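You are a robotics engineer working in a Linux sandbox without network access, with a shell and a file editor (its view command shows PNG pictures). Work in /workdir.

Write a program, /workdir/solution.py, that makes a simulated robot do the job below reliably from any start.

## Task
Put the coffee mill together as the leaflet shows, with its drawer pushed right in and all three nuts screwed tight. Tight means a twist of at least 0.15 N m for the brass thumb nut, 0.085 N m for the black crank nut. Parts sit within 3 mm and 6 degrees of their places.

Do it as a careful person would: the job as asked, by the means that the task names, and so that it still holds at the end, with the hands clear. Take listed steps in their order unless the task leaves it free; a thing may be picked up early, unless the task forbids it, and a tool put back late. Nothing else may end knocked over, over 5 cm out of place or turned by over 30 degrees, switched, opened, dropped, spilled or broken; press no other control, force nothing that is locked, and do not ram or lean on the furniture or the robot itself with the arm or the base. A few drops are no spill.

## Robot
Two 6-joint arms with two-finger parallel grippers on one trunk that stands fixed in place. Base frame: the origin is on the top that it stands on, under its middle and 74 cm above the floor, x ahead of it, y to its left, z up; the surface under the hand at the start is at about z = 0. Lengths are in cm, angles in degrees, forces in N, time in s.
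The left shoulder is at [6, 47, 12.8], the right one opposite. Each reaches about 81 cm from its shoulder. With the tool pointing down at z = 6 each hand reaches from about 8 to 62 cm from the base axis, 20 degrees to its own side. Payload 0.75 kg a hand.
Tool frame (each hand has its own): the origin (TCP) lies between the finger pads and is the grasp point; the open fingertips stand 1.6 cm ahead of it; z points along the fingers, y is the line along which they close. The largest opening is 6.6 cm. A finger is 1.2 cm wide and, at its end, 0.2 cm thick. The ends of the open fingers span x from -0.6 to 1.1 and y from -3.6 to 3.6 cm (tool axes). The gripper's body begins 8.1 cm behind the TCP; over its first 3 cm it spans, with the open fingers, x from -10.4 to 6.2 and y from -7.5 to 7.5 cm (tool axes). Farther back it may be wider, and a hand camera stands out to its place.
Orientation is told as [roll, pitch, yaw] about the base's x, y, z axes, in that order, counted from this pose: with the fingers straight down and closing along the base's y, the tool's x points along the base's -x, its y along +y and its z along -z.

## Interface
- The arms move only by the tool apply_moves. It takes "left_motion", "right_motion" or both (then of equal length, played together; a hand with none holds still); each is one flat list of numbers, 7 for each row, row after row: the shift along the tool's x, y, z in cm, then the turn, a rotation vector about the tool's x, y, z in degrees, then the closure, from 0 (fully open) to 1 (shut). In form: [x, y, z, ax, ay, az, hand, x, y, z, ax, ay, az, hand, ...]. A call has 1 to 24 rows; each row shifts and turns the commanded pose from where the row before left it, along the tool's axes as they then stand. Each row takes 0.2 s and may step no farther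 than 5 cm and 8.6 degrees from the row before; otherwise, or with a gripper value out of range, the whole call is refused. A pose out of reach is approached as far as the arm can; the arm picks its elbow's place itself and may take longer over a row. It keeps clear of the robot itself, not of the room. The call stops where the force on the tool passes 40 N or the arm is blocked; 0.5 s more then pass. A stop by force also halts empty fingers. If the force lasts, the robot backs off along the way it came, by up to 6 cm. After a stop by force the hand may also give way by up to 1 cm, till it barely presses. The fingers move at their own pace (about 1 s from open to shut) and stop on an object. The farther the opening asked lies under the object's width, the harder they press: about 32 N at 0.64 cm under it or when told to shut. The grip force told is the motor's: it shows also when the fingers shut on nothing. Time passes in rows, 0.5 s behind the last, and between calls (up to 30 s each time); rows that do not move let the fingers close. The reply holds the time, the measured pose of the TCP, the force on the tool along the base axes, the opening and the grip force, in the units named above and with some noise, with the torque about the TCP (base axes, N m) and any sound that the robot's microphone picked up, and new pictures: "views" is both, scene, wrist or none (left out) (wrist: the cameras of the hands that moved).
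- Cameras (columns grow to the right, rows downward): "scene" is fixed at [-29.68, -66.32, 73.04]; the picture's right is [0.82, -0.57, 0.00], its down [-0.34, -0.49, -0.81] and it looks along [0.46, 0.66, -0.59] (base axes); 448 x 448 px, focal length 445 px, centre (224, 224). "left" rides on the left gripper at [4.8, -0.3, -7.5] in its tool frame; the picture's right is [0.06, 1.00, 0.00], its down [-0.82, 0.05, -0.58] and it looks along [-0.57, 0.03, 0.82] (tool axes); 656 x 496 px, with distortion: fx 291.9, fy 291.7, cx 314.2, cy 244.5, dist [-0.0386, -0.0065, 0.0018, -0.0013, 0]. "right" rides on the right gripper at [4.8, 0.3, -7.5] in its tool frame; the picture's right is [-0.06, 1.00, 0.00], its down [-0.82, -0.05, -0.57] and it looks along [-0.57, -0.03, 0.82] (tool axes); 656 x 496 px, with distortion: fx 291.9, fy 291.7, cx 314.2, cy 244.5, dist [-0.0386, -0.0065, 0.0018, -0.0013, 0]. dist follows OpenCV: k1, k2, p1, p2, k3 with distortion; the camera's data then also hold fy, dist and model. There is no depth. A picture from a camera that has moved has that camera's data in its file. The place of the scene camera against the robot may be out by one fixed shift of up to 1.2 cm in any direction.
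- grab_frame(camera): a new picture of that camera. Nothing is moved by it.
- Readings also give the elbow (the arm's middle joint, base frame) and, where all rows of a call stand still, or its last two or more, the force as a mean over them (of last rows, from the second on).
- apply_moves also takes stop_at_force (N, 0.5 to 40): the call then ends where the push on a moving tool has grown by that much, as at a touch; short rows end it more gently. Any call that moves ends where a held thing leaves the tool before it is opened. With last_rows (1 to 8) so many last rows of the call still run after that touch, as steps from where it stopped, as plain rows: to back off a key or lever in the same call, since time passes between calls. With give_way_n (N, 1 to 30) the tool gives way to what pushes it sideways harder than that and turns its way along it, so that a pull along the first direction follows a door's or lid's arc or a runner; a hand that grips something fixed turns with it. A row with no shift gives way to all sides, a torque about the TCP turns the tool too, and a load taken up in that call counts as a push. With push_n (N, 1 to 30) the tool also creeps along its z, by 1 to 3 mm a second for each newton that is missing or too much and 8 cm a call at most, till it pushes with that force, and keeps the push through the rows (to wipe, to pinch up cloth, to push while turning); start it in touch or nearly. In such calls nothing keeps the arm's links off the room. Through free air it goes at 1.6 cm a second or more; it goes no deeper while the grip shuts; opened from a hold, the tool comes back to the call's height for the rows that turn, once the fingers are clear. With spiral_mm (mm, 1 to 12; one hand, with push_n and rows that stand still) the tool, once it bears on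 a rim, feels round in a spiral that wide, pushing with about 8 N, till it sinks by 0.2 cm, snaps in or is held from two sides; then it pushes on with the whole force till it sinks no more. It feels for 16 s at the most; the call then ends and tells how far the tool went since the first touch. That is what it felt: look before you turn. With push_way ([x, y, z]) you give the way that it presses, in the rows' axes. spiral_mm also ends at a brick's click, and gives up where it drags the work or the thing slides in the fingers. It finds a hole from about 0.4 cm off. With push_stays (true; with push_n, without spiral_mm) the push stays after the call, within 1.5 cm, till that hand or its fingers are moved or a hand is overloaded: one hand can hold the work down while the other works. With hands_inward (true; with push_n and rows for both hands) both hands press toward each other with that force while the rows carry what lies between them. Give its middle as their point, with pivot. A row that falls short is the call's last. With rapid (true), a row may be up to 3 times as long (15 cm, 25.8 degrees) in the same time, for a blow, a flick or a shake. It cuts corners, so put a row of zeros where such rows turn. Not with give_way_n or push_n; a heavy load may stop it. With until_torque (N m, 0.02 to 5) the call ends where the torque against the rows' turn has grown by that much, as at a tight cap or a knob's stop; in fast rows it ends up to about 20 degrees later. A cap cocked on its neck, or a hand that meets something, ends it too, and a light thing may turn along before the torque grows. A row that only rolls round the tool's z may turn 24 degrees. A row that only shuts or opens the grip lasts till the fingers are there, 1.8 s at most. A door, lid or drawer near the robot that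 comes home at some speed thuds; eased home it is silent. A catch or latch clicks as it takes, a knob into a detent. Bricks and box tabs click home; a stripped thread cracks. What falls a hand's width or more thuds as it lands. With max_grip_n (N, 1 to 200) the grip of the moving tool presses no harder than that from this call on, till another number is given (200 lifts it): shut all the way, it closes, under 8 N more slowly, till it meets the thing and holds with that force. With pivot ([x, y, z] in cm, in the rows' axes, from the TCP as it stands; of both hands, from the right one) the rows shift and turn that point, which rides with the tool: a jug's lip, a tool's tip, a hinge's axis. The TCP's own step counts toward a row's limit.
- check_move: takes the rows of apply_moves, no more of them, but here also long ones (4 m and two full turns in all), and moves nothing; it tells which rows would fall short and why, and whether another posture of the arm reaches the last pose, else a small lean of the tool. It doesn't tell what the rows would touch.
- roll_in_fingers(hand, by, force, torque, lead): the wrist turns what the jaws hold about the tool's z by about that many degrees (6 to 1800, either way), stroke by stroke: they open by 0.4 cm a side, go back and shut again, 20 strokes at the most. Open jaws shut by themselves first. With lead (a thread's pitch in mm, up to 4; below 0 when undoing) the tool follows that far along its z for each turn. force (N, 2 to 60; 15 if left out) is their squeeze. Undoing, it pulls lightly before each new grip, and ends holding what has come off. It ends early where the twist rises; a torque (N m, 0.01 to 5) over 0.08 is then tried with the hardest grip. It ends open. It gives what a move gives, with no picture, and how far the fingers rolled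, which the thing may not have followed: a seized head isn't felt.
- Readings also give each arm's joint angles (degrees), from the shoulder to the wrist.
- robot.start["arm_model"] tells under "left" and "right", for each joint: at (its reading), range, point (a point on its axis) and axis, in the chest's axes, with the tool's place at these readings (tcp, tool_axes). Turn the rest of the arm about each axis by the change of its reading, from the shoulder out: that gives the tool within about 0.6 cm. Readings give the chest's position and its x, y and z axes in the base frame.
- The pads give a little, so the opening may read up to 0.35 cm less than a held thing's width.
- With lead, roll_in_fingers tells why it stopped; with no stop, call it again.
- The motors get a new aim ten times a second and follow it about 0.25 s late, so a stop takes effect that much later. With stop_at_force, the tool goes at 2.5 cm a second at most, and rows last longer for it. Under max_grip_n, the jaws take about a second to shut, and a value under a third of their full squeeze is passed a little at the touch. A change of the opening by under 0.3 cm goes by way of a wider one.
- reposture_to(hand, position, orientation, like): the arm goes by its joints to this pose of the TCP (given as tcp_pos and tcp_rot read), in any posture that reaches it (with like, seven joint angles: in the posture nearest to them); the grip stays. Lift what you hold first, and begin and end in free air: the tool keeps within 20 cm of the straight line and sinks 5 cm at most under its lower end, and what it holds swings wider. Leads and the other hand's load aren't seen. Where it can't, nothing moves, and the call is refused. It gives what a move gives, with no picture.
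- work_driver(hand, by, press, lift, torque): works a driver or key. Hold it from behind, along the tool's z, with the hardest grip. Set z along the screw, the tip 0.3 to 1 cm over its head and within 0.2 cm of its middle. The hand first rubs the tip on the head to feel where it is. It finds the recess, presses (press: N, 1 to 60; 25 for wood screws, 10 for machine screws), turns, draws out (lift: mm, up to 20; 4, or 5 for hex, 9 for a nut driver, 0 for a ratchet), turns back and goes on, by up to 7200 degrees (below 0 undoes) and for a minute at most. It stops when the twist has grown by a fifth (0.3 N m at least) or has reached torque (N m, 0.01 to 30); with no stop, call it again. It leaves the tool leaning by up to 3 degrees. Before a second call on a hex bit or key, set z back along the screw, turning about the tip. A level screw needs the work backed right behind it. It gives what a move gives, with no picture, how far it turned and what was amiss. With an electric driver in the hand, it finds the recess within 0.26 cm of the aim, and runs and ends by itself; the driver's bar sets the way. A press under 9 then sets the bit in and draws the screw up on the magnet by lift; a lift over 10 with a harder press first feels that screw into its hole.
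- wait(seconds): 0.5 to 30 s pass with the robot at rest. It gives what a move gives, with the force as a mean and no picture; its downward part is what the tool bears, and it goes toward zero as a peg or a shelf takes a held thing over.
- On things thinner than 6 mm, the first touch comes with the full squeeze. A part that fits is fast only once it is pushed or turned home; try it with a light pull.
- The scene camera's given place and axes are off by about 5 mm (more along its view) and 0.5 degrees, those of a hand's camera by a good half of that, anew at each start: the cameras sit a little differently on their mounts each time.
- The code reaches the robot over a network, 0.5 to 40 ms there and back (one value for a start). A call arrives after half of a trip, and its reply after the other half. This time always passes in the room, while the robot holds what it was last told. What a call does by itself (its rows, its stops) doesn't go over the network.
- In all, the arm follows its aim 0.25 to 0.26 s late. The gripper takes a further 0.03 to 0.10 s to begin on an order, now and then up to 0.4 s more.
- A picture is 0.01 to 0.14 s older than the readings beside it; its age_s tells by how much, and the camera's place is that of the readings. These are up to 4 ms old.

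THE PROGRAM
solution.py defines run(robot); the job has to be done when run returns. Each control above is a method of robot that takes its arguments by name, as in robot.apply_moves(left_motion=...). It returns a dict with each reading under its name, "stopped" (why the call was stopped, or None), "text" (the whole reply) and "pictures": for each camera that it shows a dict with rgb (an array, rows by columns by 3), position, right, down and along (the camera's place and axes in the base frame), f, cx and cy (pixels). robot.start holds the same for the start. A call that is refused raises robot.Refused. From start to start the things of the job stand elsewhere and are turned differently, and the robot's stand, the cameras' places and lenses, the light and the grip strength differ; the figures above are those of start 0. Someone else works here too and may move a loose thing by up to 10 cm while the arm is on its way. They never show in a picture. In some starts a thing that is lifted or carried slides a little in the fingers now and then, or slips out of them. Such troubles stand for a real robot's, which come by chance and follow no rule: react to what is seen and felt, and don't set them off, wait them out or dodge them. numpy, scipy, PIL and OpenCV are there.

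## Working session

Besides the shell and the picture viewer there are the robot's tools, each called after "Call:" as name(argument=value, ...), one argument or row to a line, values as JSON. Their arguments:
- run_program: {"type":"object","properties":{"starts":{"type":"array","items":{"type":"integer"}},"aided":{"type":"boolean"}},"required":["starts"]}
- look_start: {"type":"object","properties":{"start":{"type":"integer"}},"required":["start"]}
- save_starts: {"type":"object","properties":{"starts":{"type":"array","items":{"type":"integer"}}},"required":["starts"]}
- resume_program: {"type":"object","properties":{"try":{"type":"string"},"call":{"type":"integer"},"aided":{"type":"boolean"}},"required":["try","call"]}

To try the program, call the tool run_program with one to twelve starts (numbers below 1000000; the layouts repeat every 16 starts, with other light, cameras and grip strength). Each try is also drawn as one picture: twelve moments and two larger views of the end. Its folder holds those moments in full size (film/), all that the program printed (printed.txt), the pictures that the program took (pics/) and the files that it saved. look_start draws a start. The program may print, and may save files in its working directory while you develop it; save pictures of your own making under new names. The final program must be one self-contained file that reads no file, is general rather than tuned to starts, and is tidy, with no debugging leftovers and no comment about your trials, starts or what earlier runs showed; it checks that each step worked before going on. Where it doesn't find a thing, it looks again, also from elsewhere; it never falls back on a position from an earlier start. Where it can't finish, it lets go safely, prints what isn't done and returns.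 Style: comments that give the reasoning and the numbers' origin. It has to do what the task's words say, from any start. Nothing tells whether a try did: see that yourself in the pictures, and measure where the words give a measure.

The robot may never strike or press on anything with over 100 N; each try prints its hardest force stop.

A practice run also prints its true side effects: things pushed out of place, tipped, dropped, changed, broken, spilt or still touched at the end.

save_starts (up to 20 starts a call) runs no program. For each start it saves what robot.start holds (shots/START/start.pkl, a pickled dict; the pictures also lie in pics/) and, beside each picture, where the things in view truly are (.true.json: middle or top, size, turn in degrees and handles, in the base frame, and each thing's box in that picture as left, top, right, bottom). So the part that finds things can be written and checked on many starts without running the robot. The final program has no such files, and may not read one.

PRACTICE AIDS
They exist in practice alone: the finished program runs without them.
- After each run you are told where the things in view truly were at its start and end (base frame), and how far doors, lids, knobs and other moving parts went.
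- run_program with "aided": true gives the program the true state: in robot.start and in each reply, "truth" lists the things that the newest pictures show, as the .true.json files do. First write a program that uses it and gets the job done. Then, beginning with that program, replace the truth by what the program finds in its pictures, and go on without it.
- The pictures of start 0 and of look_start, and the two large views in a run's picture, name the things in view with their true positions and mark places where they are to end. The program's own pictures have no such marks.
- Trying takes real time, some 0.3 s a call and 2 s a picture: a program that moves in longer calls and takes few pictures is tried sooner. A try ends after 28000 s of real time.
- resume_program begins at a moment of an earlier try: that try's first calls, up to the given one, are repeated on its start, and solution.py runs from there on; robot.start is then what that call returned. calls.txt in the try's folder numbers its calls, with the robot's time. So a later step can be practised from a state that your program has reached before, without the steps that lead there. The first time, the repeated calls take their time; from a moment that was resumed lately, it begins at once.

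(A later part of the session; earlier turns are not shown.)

```bash
cd /workdir; ls; ls dev runs; wc -l dev/*.py; cat dev/geo.py
```

```text
dev
pics
runs
shots
solution.py
start0
tmp
dev:
e1.py
e2.py
e3.py
e4.py
geo.py
hand.py
kin.py
lib0.py
mont.py
sheet.py
t1.py
t10.py
t2.py
t3.py
t4.py
t5.py
t6.py
t7.py
t8.py
t9.py

runs:
002_start1
003_start0
004_start0
004_start2
005_start2
006_start0
006_start2
   14 dev/e1.py
   25 dev/e2.py
   35 dev/e3.py
   16 dev/e4.py
  177 dev/geo.py
   34 dev/hand.py
   19 dev/kin.py
   53 dev/lib0.py
   18 dev/mont.py
   12 dev/sheet.py
   12 dev/t1.py
   16 dev/t10.py
   15 dev/t2.py
   28 dev/t3.py
   33 dev/t4.py
   27 dev/t5.py
   22 dev/t6.py
   18 dev/t7.py
   69 dev/t8.py
   26 dev/t9.py
  669 total
import numpy as np, cv2
from scipy.spatial.transform import Rotation as Rot
np.set_printoptions(precision=2,suppress=True,linewidth=200)
def unit(v): v=np.asarray(v,float); return v/(np.linalg.norm(v,axis=-1,keepdims=True)+1e-12)
def rot(v): return cv2.Rodrigues(np.radians(np.asarray(v,float)))[0]
def rotvec(R): return np.degrees(Rot.from_matrix(R[:3,:3]).as_rotvec())
def frame(p=(0,0,0),R=None):
    T=np.eye(4); T[:3,3]=p
    if R is not None: T[:3,:3]=R if np.ndim(R)==2 else rot(R)
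    return T
inv=np.linalg.inv
def apply(T,P): return np.asarray(P)@T[:3,:3].T+T[:3,3]
R0=np.diag([-1.,1,-1])
def RPY(r): return Rot.from_euler('xyz',r,degrees=True).as_matrix()@R0
def toRPY(R): return Rot.from_matrix(R[:3,:3]@R0).as_euler('xyz',degrees=True)
class View:
    def __init__(s,pic):
        s.rgb=pic['rgb']; s.h,s.w=s.rgb.shape[:2]
        s.f=np.array([pic['f'],pic.get('fy',pic['f'])]); s.c=np.array([pic['cx'],pic['cy']]); s.k=np.array(pic.get('dist',np.zeros(5)),float)
        R=np.column_stack([pic['right'],pic['down'],pic['along']]); u,_,v=np.linalg.svd(R)
        s.told=frame(pic['position'],u@v)
        s.img=cv2.GaussianBlur(s.rgb.astype(np.float32),(0,0),0.7)
    def px(s,P):
        z=np.maximum(P[...,2],0.3); x,y=P[...,0]/z,P[...,1]/z
        r2=np.minimum(x*x+y*y,2.6); k1,k2,p1,p2=s.k[:4]; g=1+k1*r2+k2*r2*r2
        return np.stack([x*g+2*p1*x*y+p2*(r2+2*x*x),y*g+p1*(r2+2*y*y)+2*p2*x*y],-1)*s.f+s.c
    def ray(s,uv):
        uv=np.asarray(uv,float); K=np.array([[s.f[0],0,s.c[0]],[0,s.f[1],s.c[1]],[0,0,1]])
        n=cv2.undistortPoints(uv.reshape(-1,1,2),K,s.k).reshape(uv.shape)
        return np.concatenate([n,np.ones(uv.shape[:-1]+(1,))],-1)
    def at(s,uv,img=None):
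        uv=uv.astype(np.float32)
        return cv2.remap(s.img if img is None else img,uv[...,0],uv[...,1],cv2.INTER_LINEAR,borderMode=cv2.BORDER_REPLICATE)
def circle(r,z,n=36,c=(0,0)):
    a=np.arange(n)*2*np.pi/n
    return np.column_stack([c[0]+r*np.cos(a),c[1]+r*np.sin(a),np.full(n,z,float)])
def lathe(prof,n=36,c=(0,0)): return np.array([circle(r,z,n,c) for r,z in prof])
def rect(x0,x1,y0,y1,z): return np.array([[x1,y1,z],[x0,y1,z],[x0,y0,z],[x1,y0,z]],float)
def capped(*loops):
    return np.array([loops[0]*0+loops[0].mean(0),*loops,loops[-1]*0+loops[-1].mean(0)])
def box(x0,x1,y0,y1,z0,z1): return capped(rect(x0,x1,y0,y1,z0),rect(x0,x1,y0,y1,z1))
class Shape:
    """lofts: arrays (loops, n, 3), ordered so that the outside lies to the right going up"""
    def __init__(s,lofts,pitch=0.15,crease=28):
        s.V=np.concatenate([L.reshape(-1,3) for L in lofts]); tri=[];E=[];o=0
        for li,L in enumerate(lofts):
            m,n=L.shape[:2]; I=o+np.arange(m*n).reshape(m,n); o+=m*n; J=np.roll(I,-1,1)
            a,b,c,d=I[:-1],J[:-1],J[1:],I[1:]
            N=unit(np.cross(s.V[c]-s.V[a],s.V[d]-s.V[b]))
            tri+=[np.stack([a,b,c],-1).reshape(-1,3),np.stack([a,c,d],-1).reshape(-1,3)]
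            closed=np.allclose(L[0],L[-1])
            Nb=np.concatenate([N[-1:] if closed else N[:1]*0,N]); Na=np.concatenate([N,N[-1:]*0])
            k=m-1 if closed else m
            E.append((I[:k].ravel(),J[:k].ravel(),Nb[:k].reshape(-1,3),Na[:k].reshape(-1,3),np.repeat(li*100+np.arange(k),n)))
            E.append((a.ravel(),d.ravel(),np.roll(N,1,1).reshape(-1,3),N.reshape(-1,3),np.repeat(li*100+50+np.arange(m-1),n)))
        tri=np.concatenate(tri); V=s.V
        s.tri=tri[np.linalg.norm(np.cross(V[tri[:,1]]-V[tri[:,0]],V[tri[:,2]]-V[tri[:,0]]),axis=1)>1e-7]
        a,b,n1,n2,tag=[np.concatenate(x) for x in zip(*E)]
        ln=np.linalg.norm(V[a]-V[b],axis=1); dot=(n1*n2).sum(1)
        cnt=np.where((ln>1e-5)&(dot<0.9999),np.maximum(1,np.round(ln/pitch)),0).astype(int)
        e=np.repeat(np.arange(len(a)),cnt); t=(np.arange(len(e))-np.repeat(np.cumsum(cnt)-cnt,cnt)+0.5)/cnt[e]
        s.a,s.b,s.t,s.n1,s.n2,s.tag=a[e],b[e],t[:,None],n1[e],n2[e],tag[e]
        s.sharp=dot[e]<np.cos(np.radians(crease))
        s.P=s.points(V); s.D=unit(V[s.b]-V[s.a])
    def points(s,V): return V[s.a]*(1-s.t)+V[s.b]*s.t
    def outline(s,T,others=()):
        """indices of edge samples seen with the shape at T in the camera's frame"""
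        eye=inv(T)[:3,3]; to=eye-s.P
        f1,f2=(s.n1*to).sum(1)>0,(s.n2*to).sum(1)>0
        i=np.flatnonzero((f1!=f2)|(s.sharp&f1&f2))
        Q=apply(T,s.P[i]+0.015*unit(s.n1[i]+s.n2[i]))
        ok=Q[:,2]>1
        for sh,U in ((s,T),*others): ok&=~sh.hides(U,Q)
        return i[ok],(f1!=f2)[i[ok]]
    def hides(s,T,Q):
        A,B,C=np.moveaxis(apply(T,s.V)[s.tri],1,0)
        N=np.cross(B-A,C-A); d=(N*A).sum(1); fr=d<0
        A,B,C,N,d=[x[fr].astype(np.float32) for x in (A,B,C,N,d)]; Q=Q.astype(np.float32)
        return ((Q@np.cross(A,B).T<=0)&(Q@np.cross(B,C).T<=0)&(Q@np.cross(C,A).T<=0)&(Q@N.T<d)).any(1)
def normals(v,P,D):
    u=v.px(P); t=unit(v.px(P+0.01*D)-u)
    return u,np.column_stack([t[:,1],-t[:,0]])
def draw(v,uv,col=(0,255,255),im=None,sc=1):
    if im is None: im=cv2.resize(v.rgb[:,:,::-1],None,fx=sc,fy=sc,interpolation=cv2.INTER_CUBIC)
    for p in uv:
        if np.all(np.abs(p)<3000): cv2.circle(im,tuple(np.round(((p+0.5)*sc-0.5)*4).astype(int)),2 if sc<2 else 4,col,-1,cv2.LINE_AA,2)
    return im
def montage(ims,cols,out):
    H=max(i.shape[0] for i in ims);W=max(i.shape[1] for i in ims)
    ims=[cv2.copyMakeBorder(i,0,H-i.shape[0],0,W-i.shape[1],0) for i in ims]
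    while len(ims)%cols: ims.append(np.zeros_like(ims[0]))
    cv2.imwrite(out,np.vstack([np.hstack(ims[i:i+cols]) for i in range(0,len(ims),cols)]))
def redness(c): return np.log((c[...,0]+8)/(c[...,1]+8))
def any_edge(a,b): return np.linalg.norm(np.log((a+12)/(b+12)),axis=-1)
def darker(a,b): return np.log((b+12)/(a+12)).mean(-1)
def redder(a,b): return 2*(redness(a)-redness(b))
def peaks(v,u,n,reach,kind,keep=4):
    """offsets (px) and strengths (0..1) of the picture's edges along each normal"""
    t=np.arange(-reach-3,reach+3.1,1.0); side=np.column_stack([-n[:,1],n[:,0]])
    line=u[:,None]+t[None,:,None]*n[:,None]
    c=sum(v.at(line+k*side[:,None]) for k in(-1.5,0,1.5))/3
    g=np.linalg.norm(c[:,2:]-c[:,:-2],axis=-1)
    l,m,r=g[:,:-2],g[:,1:-1],g[:,2:]
    st=kind(c[:,:-4],c[:,4:])
    ins=(line[:,2:-2,0]>2)&(line[:,2:-2,0]<v.w-3)&(line[:,2:-2,1]>2)&(line[:,2:-2,1]<v.h-3)
    st=np.where((m>l)&(m>=r)&(m>4)&ins,np.maximum(st-0.06,0),0); st=st/(st+0.25)
    off=t[2:-2]+0.5*(l-r)/np.minimum(l-2*m+r,-1e-6)*(st>0)
    k=np.argsort(-st,axis=1)[:,:keep]
    return np.take_along_axis(off,k,1),np.take_along_axis(st,k,1)
def fingers_hide(*a): pass
class Term:
    """pose(x) -> T (shape in camera), make(x) -> lofts (optional)"""
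    def __init__(s,v,shape,pose,others=lambda x:(),kind=any_edge,inner=any_edge,make=None,use=None,w=1.):
        s.v,s.shape,s.pose,s.others,s.kind,s.inner,s.make,s.use,s.w=v,shape,pose,others,kind,inner,make,use,w
    def look(s,x,reach):
        if s.make: s.shape=Shape(s.make(x),getattr(s,'pitch',0.15))
        sh,v=s.shape,s.v; T=s.pose(x); i,cont=sh.outline(T,s.others(x))
        if s.use is not None: k=s.use(sh,i,cont); i,cont=i[k],cont[k]
        P=apply(T,sh.P[i]); u,n=normals(v,P,sh.D[i]@T[:3,:3].T)
        out=v.px(P+0.01*(sh.n1[i]+sh.n2[i])@T[:3,:3].T)-u
        n*=np.where((out*n).sum(1)<0,-1,1)[:,None]
        k=(u[:,0]>3)&(u[:,0]<v.w-4)&(u[:,1]>3)&(u[:,1]<v.h-4)
        # one sample per 3 px
        _,first=np.unique(np.round(u/2.5).astype(int)@[1,4096]*512+sh.tag[i]%512,return_index=True); kk=np.zeros(len(u),bool); kk[first]=True; k&=kk
        s.i,s.u,s.n,s.cont=i[k],u[k],n[k],cont[k]
        s.off=np.zeros((len(s.i),4)); s.st=s.off.copy()
        for m,kind in((s.cont,s.kind),(~s.cont,s.inner)):
            if m.any() and kind: s.off[m],s.st[m]=peaks(v,s.u[m],s.n[m],reach,kind)
    def shift(s,x):
        P=s.shape.P[s.i]
        if s.make:
            V=np.concatenate([L.reshape(-1,3) for L in s.make(x)]); sh=s.shape; t=sh.t[s.i]; P=V[sh.a[s.i]]*(1-t)+V[sh.b[s.i]]*t
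        return ((s.v.px(apply(s.pose(x),P))-s.u)*s.n).sum(1)
def fit(terms,x0,sig,sched=(8,4,2,1),mean=None,dep=None):
    x=np.array(x0,float); mean=x.copy() if mean is None else np.array(mean,float); sig=np.array(sig,float)
    for sg in sched:
        Js=[]
        for ti,t in enumerate(terms):
            t.look(x,int(2.5*sg+2)); J=np.zeros((len(t.i),len(x)))
            for k in (range(len(x)) if dep is None else dep[ti]):
                e=np.zeros(len(x)); e[k]=1e-3; J[:,k]=t.shift(x+e)/1e-3
            Js.append(J)
        J=np.concatenate(Js); off=np.concatenate([t.off for t in terms]); st=np.concatenate([t.st for t in terms]); tw=np.concatenate([np.full(len(t.i),t.w) for t in terms])
        dx=np.zeros(len(x))
        for it in range(8):
            s_=sg*(1-0.05*it)
            r=off-(J@dx)[:,None]; w=st*np.exp(-0.5*(r/s_)**2); W=w.sum(1)
            tgt=(w*off).sum(1)/(W+1e-9); W=tw*W/(W+0.25)/(4*s_**2)
            H=(J*W[:,None]).T@J+np.diag(1/sig**2)
            dx=np.linalg.solve(H,J.T@(W*tgt)+(mean-x)/sig**2)
        x+=dx
    for t in terms:
        r=t.off-t.shift(x)[:,None]; t.hit=((np.abs(r)<1.2)&(t.st>0.1)).any(1)
        k=np.argmin(np.abs(r)+99*(t.st<=0.1),1); t.res=r[np.arange(len(r)),k]; t.now=t.u+t.n*t.shift(x)[:,None]
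    return x,np.linalg.inv(H)
def show(terms,sc=1,crop=None,gamma=0.75):
    v=terms[0].v
    im=cv2.resize((255*(v.rgb[:,:,::-1]/255.)**gamma).astype(np.uint8),None,fx=sc,fy=sc,interpolation=cv2.INTER_CUBIC)
    for t in terms:
        draw(v,t.now[t.hit],(0,255,255),im,sc); draw(v,t.now[~t.hit],(255,0,255),im,sc)
    if crop=='auto':
        u=np.concatenate([t.now for t in terms]); crop=[*np.maximum(u.min(0)-12,0),*(u.max(0)+12)]
    if crop: im=im[int(crop[1]*sc):int(crop[3]*sc),int(crop[0]*sc):int(crop[2]*sc)]
    return im
def tw(x): return frame(x[:3],x[3:6])
class Wire:
    """segments (from, to, outward direction)"""
    def __init__(s,segs,n=24):
        s.V=np.array([p for g in segs for p in g[:2]],float); k=np.repeat(np.arange(len(segs)),n)
        s.a,s.b,s.tag=2*k,2*k+1,k; s.t=np.tile((np.arange(n)+0.5)/n,len(segs))[:,None]
        s.P=s.V[s.a]*(1-s.t)+s.V[s.b]*s.t; s.D=unit(s.V[s.b]-s.V[s.a]); s.n1=s.n2=np.array([g[2] for g in segs],float)[k]
    def outline(s,T,others=()): return np.arange(len(s.P)),np.ones(len(s.P),bool)
class WTerm(Term):
    def look(s,x,reach):
        mk,s.make=s.make,None; s.shape=Wire(mk(x)); Term.look(s,x,reach); s.make=mk
    def shift(s,x):
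        return ((s.v.px(apply(s.pose(x),Wire(s.make(x)).P[s.i]))-s.u)*s.n).sum(1)
```

```bash
cd /workdir; cat dev/hand.py dev/kin.py dev/lib0.py dev/t5.py
```

```text
from geo import *
import pickle
def finger_wire(w):
    segs=[]
    for s in(1,-1):
        for a,b,c in(((0.8,0,1.576),(-.02,0,1.576),(0,-1,0)),((.882,.21,1.5),(1.767,2.224,-3),(1,0,0)),((-.196,.018,1.394),(-2.341,.618,-4.5),(-1,-1,0)),((.93,.76,-4.31),(.779,.637,-3.416),(-1,0,0))):
            m=np.array([1,s,1]); o=np.array([0,w/2,0]); segs.append(((np.array(a)+o)*m,(np.array(b)+o)*m,np.array(c)*m))
    return Wire(segs)
def finger_solid(w,e=0.06):
    ring=lambda xa,xb,yi,yo,z:rect(xb-e,xa+e,yi-e,yo+e,z)
    A=capped(ring(2.4,-3.1,.8,3.3,-6.5),ring(.9,-.13,0,.18,1.58+e))
    pr=np.array([(1.85,-3.7),(2.3,-4.0),(2.75,-4.6),(2.85,-5.3),(2.6,-6),(3.2,-7.2),(0,-7.2),(0,-3.7)])
    B=capped(*[np.column_stack([pr[:,0],np.full(len(pr),y),pr[:,1]]) for y in(.55,2.6)])
    out=[]
    for M in(A,B):
        M=M+[0,w/2,0]; out+=[M,(M*[1,-1,1])[:,::-1]]
    return Shape(out,9)
def tool_of(d,h): return frame(d[h+'_tcp_pos'],RPY(d[h+'_tcp_rot']))
def calib(d,h,pic):
    v=View(pic); C=inv(tool_of(d,h))@v.told; f=lambda x:frame(x[:3])@C@frame((0,0,0),x[3:])
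    t=Term(v,finger_wire(d[h+'_width']),lambda x:inv(f(x)),kind=darker)
    x,_=fit([t],np.zeros(6),[.3,.3,.3,.2,.2,.2],(14,8,5,3,2,1,.7))
    return C,f(x)
def load(run,start):
    D=pickle.load(open(f'runs/{run}/log.pkl','rb')); s=pickle.load(open(f'shots/{start}/start.pkl','rb'))
    cal={h:calib(s,h,s['pictures'][h]) for h in('left','right')}
    for d in D['log']:
        h=d['cam']
        if h=='scene': continue
        d['v']=View(d['pic']); d['C']=cal[h][1]; d['tool']=d['v'].told@inv(cal[h][0]); d['camT']=d['tool']@d['C']; d['fing']=((finger_solid(d[h+'_width']),inv(d['C'])),)
    return D['log'],D['arm_model']
def rrect(hx,hy,r,z,k=4):
    a=(np.arange(4)[:,None]*90+np.linspace(0,90,k)).ravel()*np.pi/180; q=np.repeat([[1,1],[-1,1],[-1,-1],[1,-1]],k,0)
    return np.column_stack([q[:,0]*(hx-r)+r*np.cos(a),q[:,1]*(hy-r)+r*np.sin(a),np.full(len(a),z)])
from geo import *
class Kin:
    def __init__(s,am,chest=(0,0,12.81)):
        k=[0,1,3,4,5,6]; s.at=np.array(am['at'])[k]; s.pt=np.array(am['point'])[k]+chest; s.ax=unit(np.array(am['axis'])[k]); s.rng=np.array(am['range'])[k]
        u,_,v=np.linalg.svd(np.array(am['tool_axes']).T); s.T0=frame(np.array(am['tcp'])+chest,u@v)
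    def fk(s,q):
        T=np.eye(4); pts=[];axs=[]
        for p,a,d in zip(s.pt,s.ax,np.asarray(q)-s.at):
            pts.append(apply(T,p)); axs.append(T[:3,:3]@a); R=rot(a*d); T=T@frame(p-R@p,R)
        T=T@s.T0; pts,axs=np.array(pts),np.array(axs)
        J=np.vstack([np.cross(axs,T[:3,3]-pts).T*np.pi/180,axs.T])
        return T,J,pts,axs
    def ik(s,T,q,n=8):
        q=np.array(q,float)
        for i in range(n):
            A,J=s.fk(q)[:2]; e=err(T,A); q+=np.clip(np.linalg.solve(J.T@J+1e-6*np.eye(6),J.T@e),-25,25)
            if np.abs(e).max()<1e-3: break
        return q
def err(T,A): return np.r_[T[:3,3]-A[:3,3],rotvec(T[:3,:3]@A[:3,:3].T)]
import numpy as np, time, pickle, json
from scipy.spatial.transform import Rotation as Rot
R0=np.diag([-1.,1,-1])
def RPY(r): return Rot.from_euler('xyz',r,degrees=True).as_matrix()@R0
def toRPY(R): return Rot.from_matrix(R@R0).as_euler('xyz',degrees=True)
np.set_printoptions(precision=2,suppress=True,linewidth=200)
class B:
    def __init__(s,robot):
        s.r=robot; s.last=robot.start; s.g={'left':0.,'right':0.}; s.n=0; s.log=[]
        for h in s.g:
            if s.last[h+'_finger_force']>3: s.g[h]=1.
    def pose(s,h): return np.array(s.last[h+'_tcp_pos']),RPY(s.last[h+'_tcp_rot'])
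    def call(s,name,**k):
        o=getattr(s.r,name)(**k); s.n+=1
        if 'left_tcp_pos' in o: s.last=o
        return o
    def rows(s,h,p,R,g=None,step=3.,ang=7.,n=None,frm=None):
        p0,Q0=frm or s.pose(h)
        R=Q0 if R is None else (RPY(R) if np.ndim(R)==1 else R)
        p=np.array(p,float)
        rv=Rot.from_matrix(Q0.T@R).as_rotvec()
        n=n or max(1,int(np.ceil(max(np.linalg.norm(p-p0)/step,np.degrees(np.linalg.norm(rv))/ang))))
        if g is not None: s.g[h]=g
        out=[];Q=Q0
        for i in range(n):
            out.append(list(Q.T@(p-p0)/n)+list(np.degrees(rv)/n)+[s.g[h]])
            Q=Q@Rot.from_rotvec(rv/n).as_matrix()
        return out
    def play(s,h,rows,**k):
        while rows:
            part,rows=rows[:24],rows[24:]
            kk=dict(k)
            if rows: kk.pop('views',None)
            o=s.call('apply_moves',**{h+'_motion':[float(v) for r in part for v in r]},**kk)
            if o['stopped']: print('STOP',o['stopped']); break
        return o
    def go(s,h,p,R=None,g=None,step=3.,ang=7.,n=None,**k):
        return s.play(h,s.rows(h,p,R,g,step,ang,n),**k)
    def show(s,h,tag=''):
        o=s.last
        print(s.n,tag,'t',o['t'],o[h+'_tcp_pos'],o[h+'_tcp_rot'],'F',o[h+'_wrist_force'],'T',o[h+'_ft_torque'],'w',o[h+'_width'],o[h+'_finger_force'],'q',o[h+'_joint angles'])
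    def snap(s,cam,tag=''):
        o=s.call('grab_frame',camera=cam)
        return o
    def rec(s,cam,tag=''):
        o=s.call('grab_frame',camera=cam); p=o['pictures'][cam]
        d={k:v for k,v in s.last.items() if k not in('pictures','text','arm_model','truth')}
        d.update(pic=p,cam=cam,tag=tag,truth=o.get('truth'))
        s.log.append(d); return p
    def save(s,name='log.pkl'):
        pickle.dump({'log':s.log,'arm_model':s.r.start.get('arm_model')},open(name,'wb'))
    def idle(s,h,n=1,**k):
        return s.play(h,[[0,0,0,0,0,0,s.g[h]]]*n,**k)
import sys; sys.path.insert(0,'dev')
from hand import *
def case(p):
    a,zt,zb,c,tp,b,r1,z1,r2,z2,r3,s,rs,rc=p
    hole=lambda r,z:circle(r,z,48)
    sq=lambda h,r,z:rrect(h,h,r,z,12)
    top=np.array([sq(a,rc,zb)*[0,0,1]+[0,0,-3],sq(b-.5,rc,zb-3),sq(b-.5,rc,zb),sq(a,rc,zb),sq(a,rc,zt-c),sq(a-c,rc-c,zt),hole(r1,zt),hole(r1,z1),hole(r2,z1),hole(r2,z2),hole(r3,z2),hole(r3,z2-.5),hole(0,z2-.5)])
    return [top,capped(sq(7.5,rc,0),sq(7.5,rc,tp-.2),sq(7.3,rc-.2,tp)),np.array([rect(-b,b,-b,b,tp),rect(-b,b,-b,b,zb)]),
      lathe([(rs,zt),(rs,11.6),(rs-.1,11.7),(0,11.7)],12,(-s,s)),lathe([(rs,zt),(rs,11.6),(rs-.1,11.7),(0,11.7)],12,(s,-s))]
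if __name__=='__main__':
    p0=[7.1,10,8.8,.1,1,6.4,2.45,8.6,1.8,7.2,.4,5.6,.3,.4]; n=len(p0)
    A,am=load('004_start2',2); B,am0=load('004_start0',0)
    for d in A: d['cs']=frame((18.5,-3,0)); d['st']=2
    for d in B: d['cs']=frame((18.5,2,0)); d['st']=0
    D=A+B; sh=Shape(case(p0),.2)
    P=lambda d,x:inv(d['tool']@tw(x)@d['C'])@d['cs']
    for d in D:
        t=Term(d['v'],sh,lambda x:P(d,x),lambda x:d['fing'],kind=lambda a,b:np.maximum(redder(a,b),0),inner=None)
        d['x'],_=fit([t],np.zeros(6),[.7]*3+[3]*3,(14,10,6,4,3))
        t.inner=any_edge; d['x'],_=fit([t],d['x'],[.7]*3+[3]*3,(3,2))
    S=D[::2]
    terms=[Term(d['v'],sh,lambda x,d=d,o=n+6*k:P(d,x[o:o+6]),lambda x,d=d:d['fing'],make=lambda x:case(x[:n])) for k,d in enumerate(S)]
    for t in terms: t.pitch=.3
    dep=[list(range(n))+list(range(n+6*k,n+6*k+6)) for k in range(len(S))]
    x,cov=fit(terms,np.r_[p0,np.concatenate([d['x'] for d in S])],np.r_[[.5]*n,([1]*3+[4]*3)*len(S)],(4,3,2,1.5,1,.8),dep=dep)
    print(x[:n].round(3).tolist()); print(np.sqrt(np.diag(cov))[:n+6].round(3).tolist()); print(np.array([t.hit.mean() for t in terms]))
    montage([show([terms[k]],1.3,(60,0,600,400)) for k in(0,3,9,15)],2,'tmp/m.png')
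```

```bash
cd /workdir; cat dev/t8.py dev/t6.py dev/t7.py; cat shots/0/pics/*scene*.true.json | head -80; ls shots/0/pics pics start0/pics
```

```text
import sys; sys.path.insert(0,'dev')
from hand import *
from kin import *
def hexl(af,z,n=36):
    a=np.arange(n)*2*np.pi/n; r=af/2/np.cos((a%(np.pi/3))-np.pi/6)
    return np.column_stack([r*np.cos(a),r*np.sin(a),np.full(n,z)])
def turn(L,deg): return L@rot((0,0,deg)).T
def ring(prof,n=36,c=(0,0)): return lathe(list(prof)+[prof[0]],n,c)
def burr(p):
    c,ri=p[:2]; return [ring([(ri,0),(2.4-c,0),(2.4,c),(2.4,2.2-c),(2.4-c,2.2),(ri,2.2)])]
def hopper(p):
    rf,tf,rb,rm,ri,w,te,rh,bw,zb,ro,rr,zo,rt,zl=p[:15]
    out=[ring([(rt,0),(rf,0),(rf,tf),(rb,tf),(rm,2.2),(4.2,4),(ri,4),(rm-.25,2.2),(rt,tf)],48),ring([(rr,zl),(ro,zl),(ro,zo),(rr,zo)])]
    for s in(0,180):
        out+=[turn(M,s) for M in(box(rf-.4,7.92-rh-.05,-w,w,0,te-.002),ring([(rh,0),(w,0),(w,te),(rh,te)],24,(7.92,0)),box(-bw,bw,ro-.25,ri,zb-.5,zb))]
    return out
def cover(p):
    t,ro,ri,z=p[:4]; return [ring([(ri,0),(4.3,0),(4.3,t),(ro,z),(ro,1.2),(ri,1.2)],48)]
def collar(p):
    af,r,nd,ph=p[:4]; a=np.arange(72)*5.; rr=np.where(np.arange(72)%6==0,r-nd,r); o=lambda z:np.column_stack([rr*np.cos(np.radians(a+ph)),rr*np.sin(np.radians(a+ph)),np.full(72,z)])
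    return [np.array([hexl(af,0,72),o(0),o(.9),hexl(af,.9,72),hexl(af,0,72)])]
def crank(p):
    af,rh,zh,w,za,xw,rw,zw,xk,rk,rk0,zk,rk2=p[:13]
    return [np.array([hexl(af,0),circle(rh,0),circle(rh,zh),hexl(af,zh),hexl(af,0)]),box(rh-.2,xk,-w,w,0,za),box(-xw,-rh+.2,-w,w,0,za),lathe([(0,0),(rw,0),(rw,zw-.2),(rw-.2,zw),(0,zw)],36,(-xw,0)),lathe([(0,0),(rk0,0),(rk0,.6),(rk,zk),(rk2,3.1),(0,3.1)],24,(xk,0))]
def bush(p):
    rs,zs,ri,c=p[:4]; return [ring([(ri,0),(rs,0),(rs,zs),(1.1,zs),(1.1,2-c),(1.1-c,2),(ri,2)])]
def tnut(p):
    rs,zs,r,c,zs2=p[:5]; return [lathe([(0,0),(rs,0),(rs,zs),(r,zs2),(r,2.65-c),(r-c,2.65),(0,2.65)])]
def cnut(p):
    r,z,r2=p[:3]; return [lathe([(0,0),(r,0),(r,z),(r2,1.8),(0,2.0)])]
def spindle(p):
    z0,r1,z1,rs,zh,af,zt,rt,b,zb,rc=p[:11]
    return [lathe([(0,z0),(1.55,z0),(1.55,z0+.4),(r1,z1),(rs,z1),(rs,zh),(af,zh),(af,zt),(rt,zt),(rt,12.55),(0,12.55)],24),capped(rrect(b,b,rc,0),rrect(b,b,rc,zb))]
def drawer(p):
    w,l,h,t,tf,zf,rk,xk,zk,zb,tb=p[:11]
    return [np.array([rect(0,0,0,0,zb),rect(0,l,-w,w,zb),rect(0,l,-w,w,h),rect(tb,l-t,-w+t,w-t,h),rect(tb,l-t,-w+t,w-t,.5),rect(l/2,l/2,0,0,.5)]),box(-tf,0,-3.3,3.3,0,zf),
      lathe([(0,0),(.35,0),(.35,xk),(rk,xk),(rk,13-l),(0,13-l)],24)@rot((0,-90,0)).T+[0,0,zk]]
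J={'burr':(burr,[.2,1.9],(25.4,14.4,0),[10,11,12]),
'hopper':(hopper,[3,.4,2.4,3.6,3.95,1.08,.4,.4,.6,3.6,1.2,.8,3.7,2.1,2.8],(38.1,8.9,-70),[6,7,8,9,10,12]),
'cover':(cover,[.2,1.7,1.2,.3],(17,-16.6,0),[26,27,28,32,33,44,46]),
'collar':(collar,[.9,1.8,.25,0],(23.4,-31.6,-65),[29,30,31]),
'crank':(crank,[.9,1.1,.7,.4,.4,3.3,1.3,1.2,6.6,1,.6,2.4,.8],(9.7-1.5*np.cos(np.radians(-76)),-19.9-1.5*np.sin(np.radians(-76)),-76),[32,33,34,44,45]),
'bush':(bush,[.75,1,.55,.1],(2.5,-23,0),[35,36,37,38,39]),
'tnut':(tnut,[.75,1.2,1.05,.15,1.4],(6.6,-5.8,0),[41,42,43,44,45,46]),
'cnut':(cnut,[1.1,1.3,.7],(4.9,-29.9,0),[38,39,40]),
'spindle':(spindle,[1.8,.9,4.2,.5,9.8,.48,11.4,.3,3.2,1.8,.6],(4.1,23.8,-113),[15,16,17,18,19]),
'drawer':(drawer,[2.8,10.3,4.2,.45,.5,4.7,.8,1.5,2.3,0,.45],(12.5-3.8*np.cos(np.radians(5)),11.9-3.8*np.sin(np.radians(5)),5),[0,13,14,15,16,18])}
if __name__=='__main__':
  D,am=load('005_start2',2); off={'left':np.array([-0.39,0.04,-0.05,0.15,0.85,-2.1]),'right':np.array([0.86,-0.16,0.2,-0.42,-1.88,0.9])}
  for d in D:
    h=d['cam']; K=Kin(am[h]); q=K.ik(d['tool'],np.array(d[h+'_joint angles'])[[0,1,3,4,5,6]]); d['tool']=K.fk(q+off[h])[0]
  ims=[]
  for name in sys.argv[1:]:
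    f,p0,(px,py,yaw),idx=J[name]; n=len(p0); sh=Shape(f(p0),.08); S=[D[i] for i in idx]
    def P(d,x,yw): return inv(d['tool']@d['C']@frame((0,0,0),x[3:6]))@frame(np.array([px,py,0])+x[:3],(0,0,yaw+yw))
    for d in S:
        best=None
        for s0 in[(0,0),(.4,0),(-.4,0),(0,.4),(0,-.4)]:
            t=Term(d['v'],sh,lambda x:P(d,x,0),lambda x:d['fing']); x,_=fit([t],np.r_[s0,np.zeros(4)],[.4,.4,.1,.2,.2,.3],(8,6,4,3,2),mean=np.zeros(6))
            if best is None or t.hit.mean()>best[0]: best=(t.hit.mean(),x)
        d['x']=best[1]
    terms=[Term(d['v'],sh,lambda x,d=d,o=n+1+6*k:P(d,x[o:o+6],x[n]),lambda x,d=d:d['fing'],make=lambda x:f(x[:n])) for k,d in enumerate(S)]
    for t in terms: t.pitch=.08
    dep=[list(range(n+1))+list(range(n+1+6*k,n+7+6*k)) for k in range(len(S))]
    x,cov=fit(terms,np.r_[p0,0,np.concatenate([d['x'] for d in S])],np.r_[[.3]*n,3,[.4,.4,.1,.2,.2,.3]*len(S)],(5,4,3,2,1.5,1,.8),dep=dep,mean=np.r_[p0,np.zeros(1+6*len(S))])
    print(name,x[:n+1].round(2).tolist()); print('   sd',np.sqrt(np.diag(cov))[:n].round(2).tolist(),'hit',np.array([t.hit.mean() for t in terms])); print('   mean shift',x[n+1:].reshape(-1,6).mean(0))
    for t in terms[:5]:
        u=t.now; sc=min(3,330/(np.ptp(u,axis=0).max()+24)); ims.append(show([t],sc,'auto'))
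  montage(ims,5,'tmp/m.png')
import sys; sys.path.insert(0,'dev')
from hand import *
from t5 import case
p0=[7.1,10,8.6,.03,.8,6.4,2.5,8.6,1.7,7.4,.45,5.6,.3,.4]
sh=Shape(case(p0),.25)
P=lambda d,x:inv(d['tool']@tw(x)@d['C'])@d['cs']
out={}
for run,st,cs in(('004_start2',2,(18.5,-3,0)),('004_start0',0,(18.5,2,0))):
    D,am=load(run,st); rng=np.random.default_rng(0); prev=np.zeros(6)
    for d in D:
        d['cs']=frame(cs); best=None
        for k in range(5):
            t=Term(d['v'],sh,lambda x:P(d,x),lambda x:d['fing'],kind=lambda a,b:np.maximum(redder(a,b),0)+0.3*any_edge(a,b))
            x0=prev if k==0 else prev+rng.normal(size=6)*([.3]*3+[1.5]*3)
            x,cov=fit([t],x0,[.7]*3+[3]*3,(12,8,5,3,2,1,.8) if k!=0 else (5,3,2,1,.8),mean=np.zeros(6))
            if best is None or t.hit.mean()>best[0]: best=(t.hit.mean(),x,cov)
            if best[0]>.8: break
        prev=best[1]; T=d['tool']@tw(best[1]); d['true']=T
        e=np.r_[T[:3,3]-d['tool'][:3,3],rotvec(T[:3,:3]@d['tool'][:3,:3].T)]
        if st==2 : print(st,d['cam'][0],'%.2f'%best[0],'tool',best[1],'world',e,'yaw %.0f'%toRPY(T)[2])
        out.setdefault((st,d['cam']),[]).append(dict(q=d[d['cam']+'_joint angles'],tool=d['tool'],true=T,cov=best[2],hit=best[0],F=d[d['cam']+'_wrist_force'],M=d[d['cam']+'_ft_torque'],am=am[d['cam']]))
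pickle.dump(out,open('tmp/err.pkl','wb'))
import sys; sys.path.insert(0,'dev')
from kin import *
import pickle
out=pickle.load(open('tmp/err.pkl','rb'))
for key,D in out.items():
    K=Kin(D[0]['am']); rows=[];y=[];W=[];fe=[]
    for d in D:
        q=np.array(d['q'])[[0,1,3,4,5,6]]; fe.append(err(d['tool'],K.fk(q)[0])); q=K.ik(d['tool'],q); T,J,pts,axs=K.fk(q)
        if d['hit']<.78: continue
        Rb=np.kron(np.eye(2),d['tool'][:3,:3]); C=Rb@d['cov']@Rb.T+np.diag([.01]*3+[.03]*3)**2
        tau=J.T@np.r_[np.array(d['F'])/100*180/np.pi,d['M']]
        rows.append((J,tau)); y.append(err(d['true'],d['tool'])); W.append(np.linalg.cholesky(np.linalg.inv(C)).T)
    print(key,'fk err',np.abs(fe).max(0),'mean err',np.mean(y,0),'sd',np.std(y,0))
    print('  tau range',np.abs([t for J,t in rows]).max(0))
    for name,f in(('offs',lambda J,t:J),('offs+xyz',lambda J,t:np.hstack([J,np.eye(6)[:,:3]])),('offs+xyz+play',lambda J,t:np.hstack([J,np.eye(6)[:,:3],J*t]))):
        A=[f(*r) for r in rows]; M=np.vstack([w@a for w,a in zip(W,A)]); b=np.concatenate([w@e for w,e in zip(W,y)])
        x=np.linalg.solve(M.T@M+np.eye(M.shape[1])/9,M.T@b); r=np.array([e-a@x for a,e in zip(A,y)])
        print('  ',name,x,'res',r.std(0),'chi %.2f'%(M@x-b).std())
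{"time_s": 0.0, "things": [{"name": "small grounds drawer", "centre": [9.1, 15.6, 2.4], "size": [6.6, 13.0, 4.7], "yaw": -88.0, "tilt": 0, "foot_top_z": [0.0, 4.7], "box": [152, 219, 191, 254]}, {"name": "steel burr spindle", "centre": [1.5, 29.5, 6.6], "size": [3.1, 3.1, 11.8], "yaw": -79.0, "tilt": 0, "foot_top_z": [0.7, 12.6], "box": [110, 196, 122, 227]}, {"name": "grey ring burr", "centre": [12.3, 27.6, 1.1], "size": [4.8, 4.8, 2.2], "yaw": -86.0, "tilt": 0, "foot_top_z": [0.0, 2.2], "box": [147, 208, 165, 224]}, {"name": "green iron hopper", "centre": [27.8, 21.8, 2.0], "size": [18.0, 8.4, 4.0], "yaw": -92.0, "tilt": 0, "foot_top_z": [0.0, 4.0], "box": [197, 192, 229, 216]}, {"name": "white bearing bush", "centre": [14.3, -25.2, 1.0], "size": [2.2, 2.2, 2.0], "yaw": -126.0, "tilt": 0, "foot_top_z": [0.0, 2.0], "box": [282, 331, 293, 345]}, {"name": "brass hopper cover", "centre": [23.4, -15.8, 0.6], "size": [8.6, 8.6, 1.2], "yaw": -102.0, "tilt": 0, "foot_top_z": [0.0, 1.2], "box": [271, 282, 309, 310]}, {"name": "black notched collar", "centre": [18.8, -30.9, 0.5], "size": [3.6, 3.6, 0.9], "yaw": -74.0, "tilt": 0, "foot_top_z": [0.0, 0.9], "box": [314, 340, 333, 358]}, {"name": "balanced steel crank", "centre": [13.9, -15.5, 1.6], "size": [12.2, 2.6, 3.1], "yaw": -98.0, "tilt": 0, "foot_top_z": [0.0, 3.1], "box": [240, 291, 274, 332]}, {"name": "brass thumb nut", "centre": [8.4, -8.2, 1.3], "size": [2.1, 2.1, 2.6], "yaw": -90.0, "tilt": 0, "foot_top_z": [0.0, 2.7], "box": [212, 292, 221, 306]}, {"name": "brass thumb nut", "centre": [-2.2, -17.1, 1.3], "size": [2.1, 2.1, 2.6], "yaw": -64.0, "tilt": 0, "foot_top_z": [0.0, 2.7], "box": [192, 340, 202, 356]}, {"name": "black crank nut", "centre": [2.6, -12.1, 1.0], "size": [2.3, 2.3, 2.0], "yaw": -107.0, "tilt": 0, "foot_top_z":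 [0.0, 2.0], "box": [198, 317, 209, 329]}, {"name": "leaflet", "centre": [41.2, -26.6, 13.3], "size": [42.0, 19.3, 26.5], "yaw": -93.0, "tilt": 0, "foot_top_z": [0.0, 26.5], "box": [290, 146, 448, 379]}]}pics:

shots/0/pics:
000_left.json
000_left.png
000_left.true.json
000_right.json
000_right.png
000_right.true.json
000_scene.json
000_scene.png
000_scene.true.json

start0/pics:
000_left.json
000_left.png
000_right.json
000_right.png
000_scene.json
000_scene.png
```

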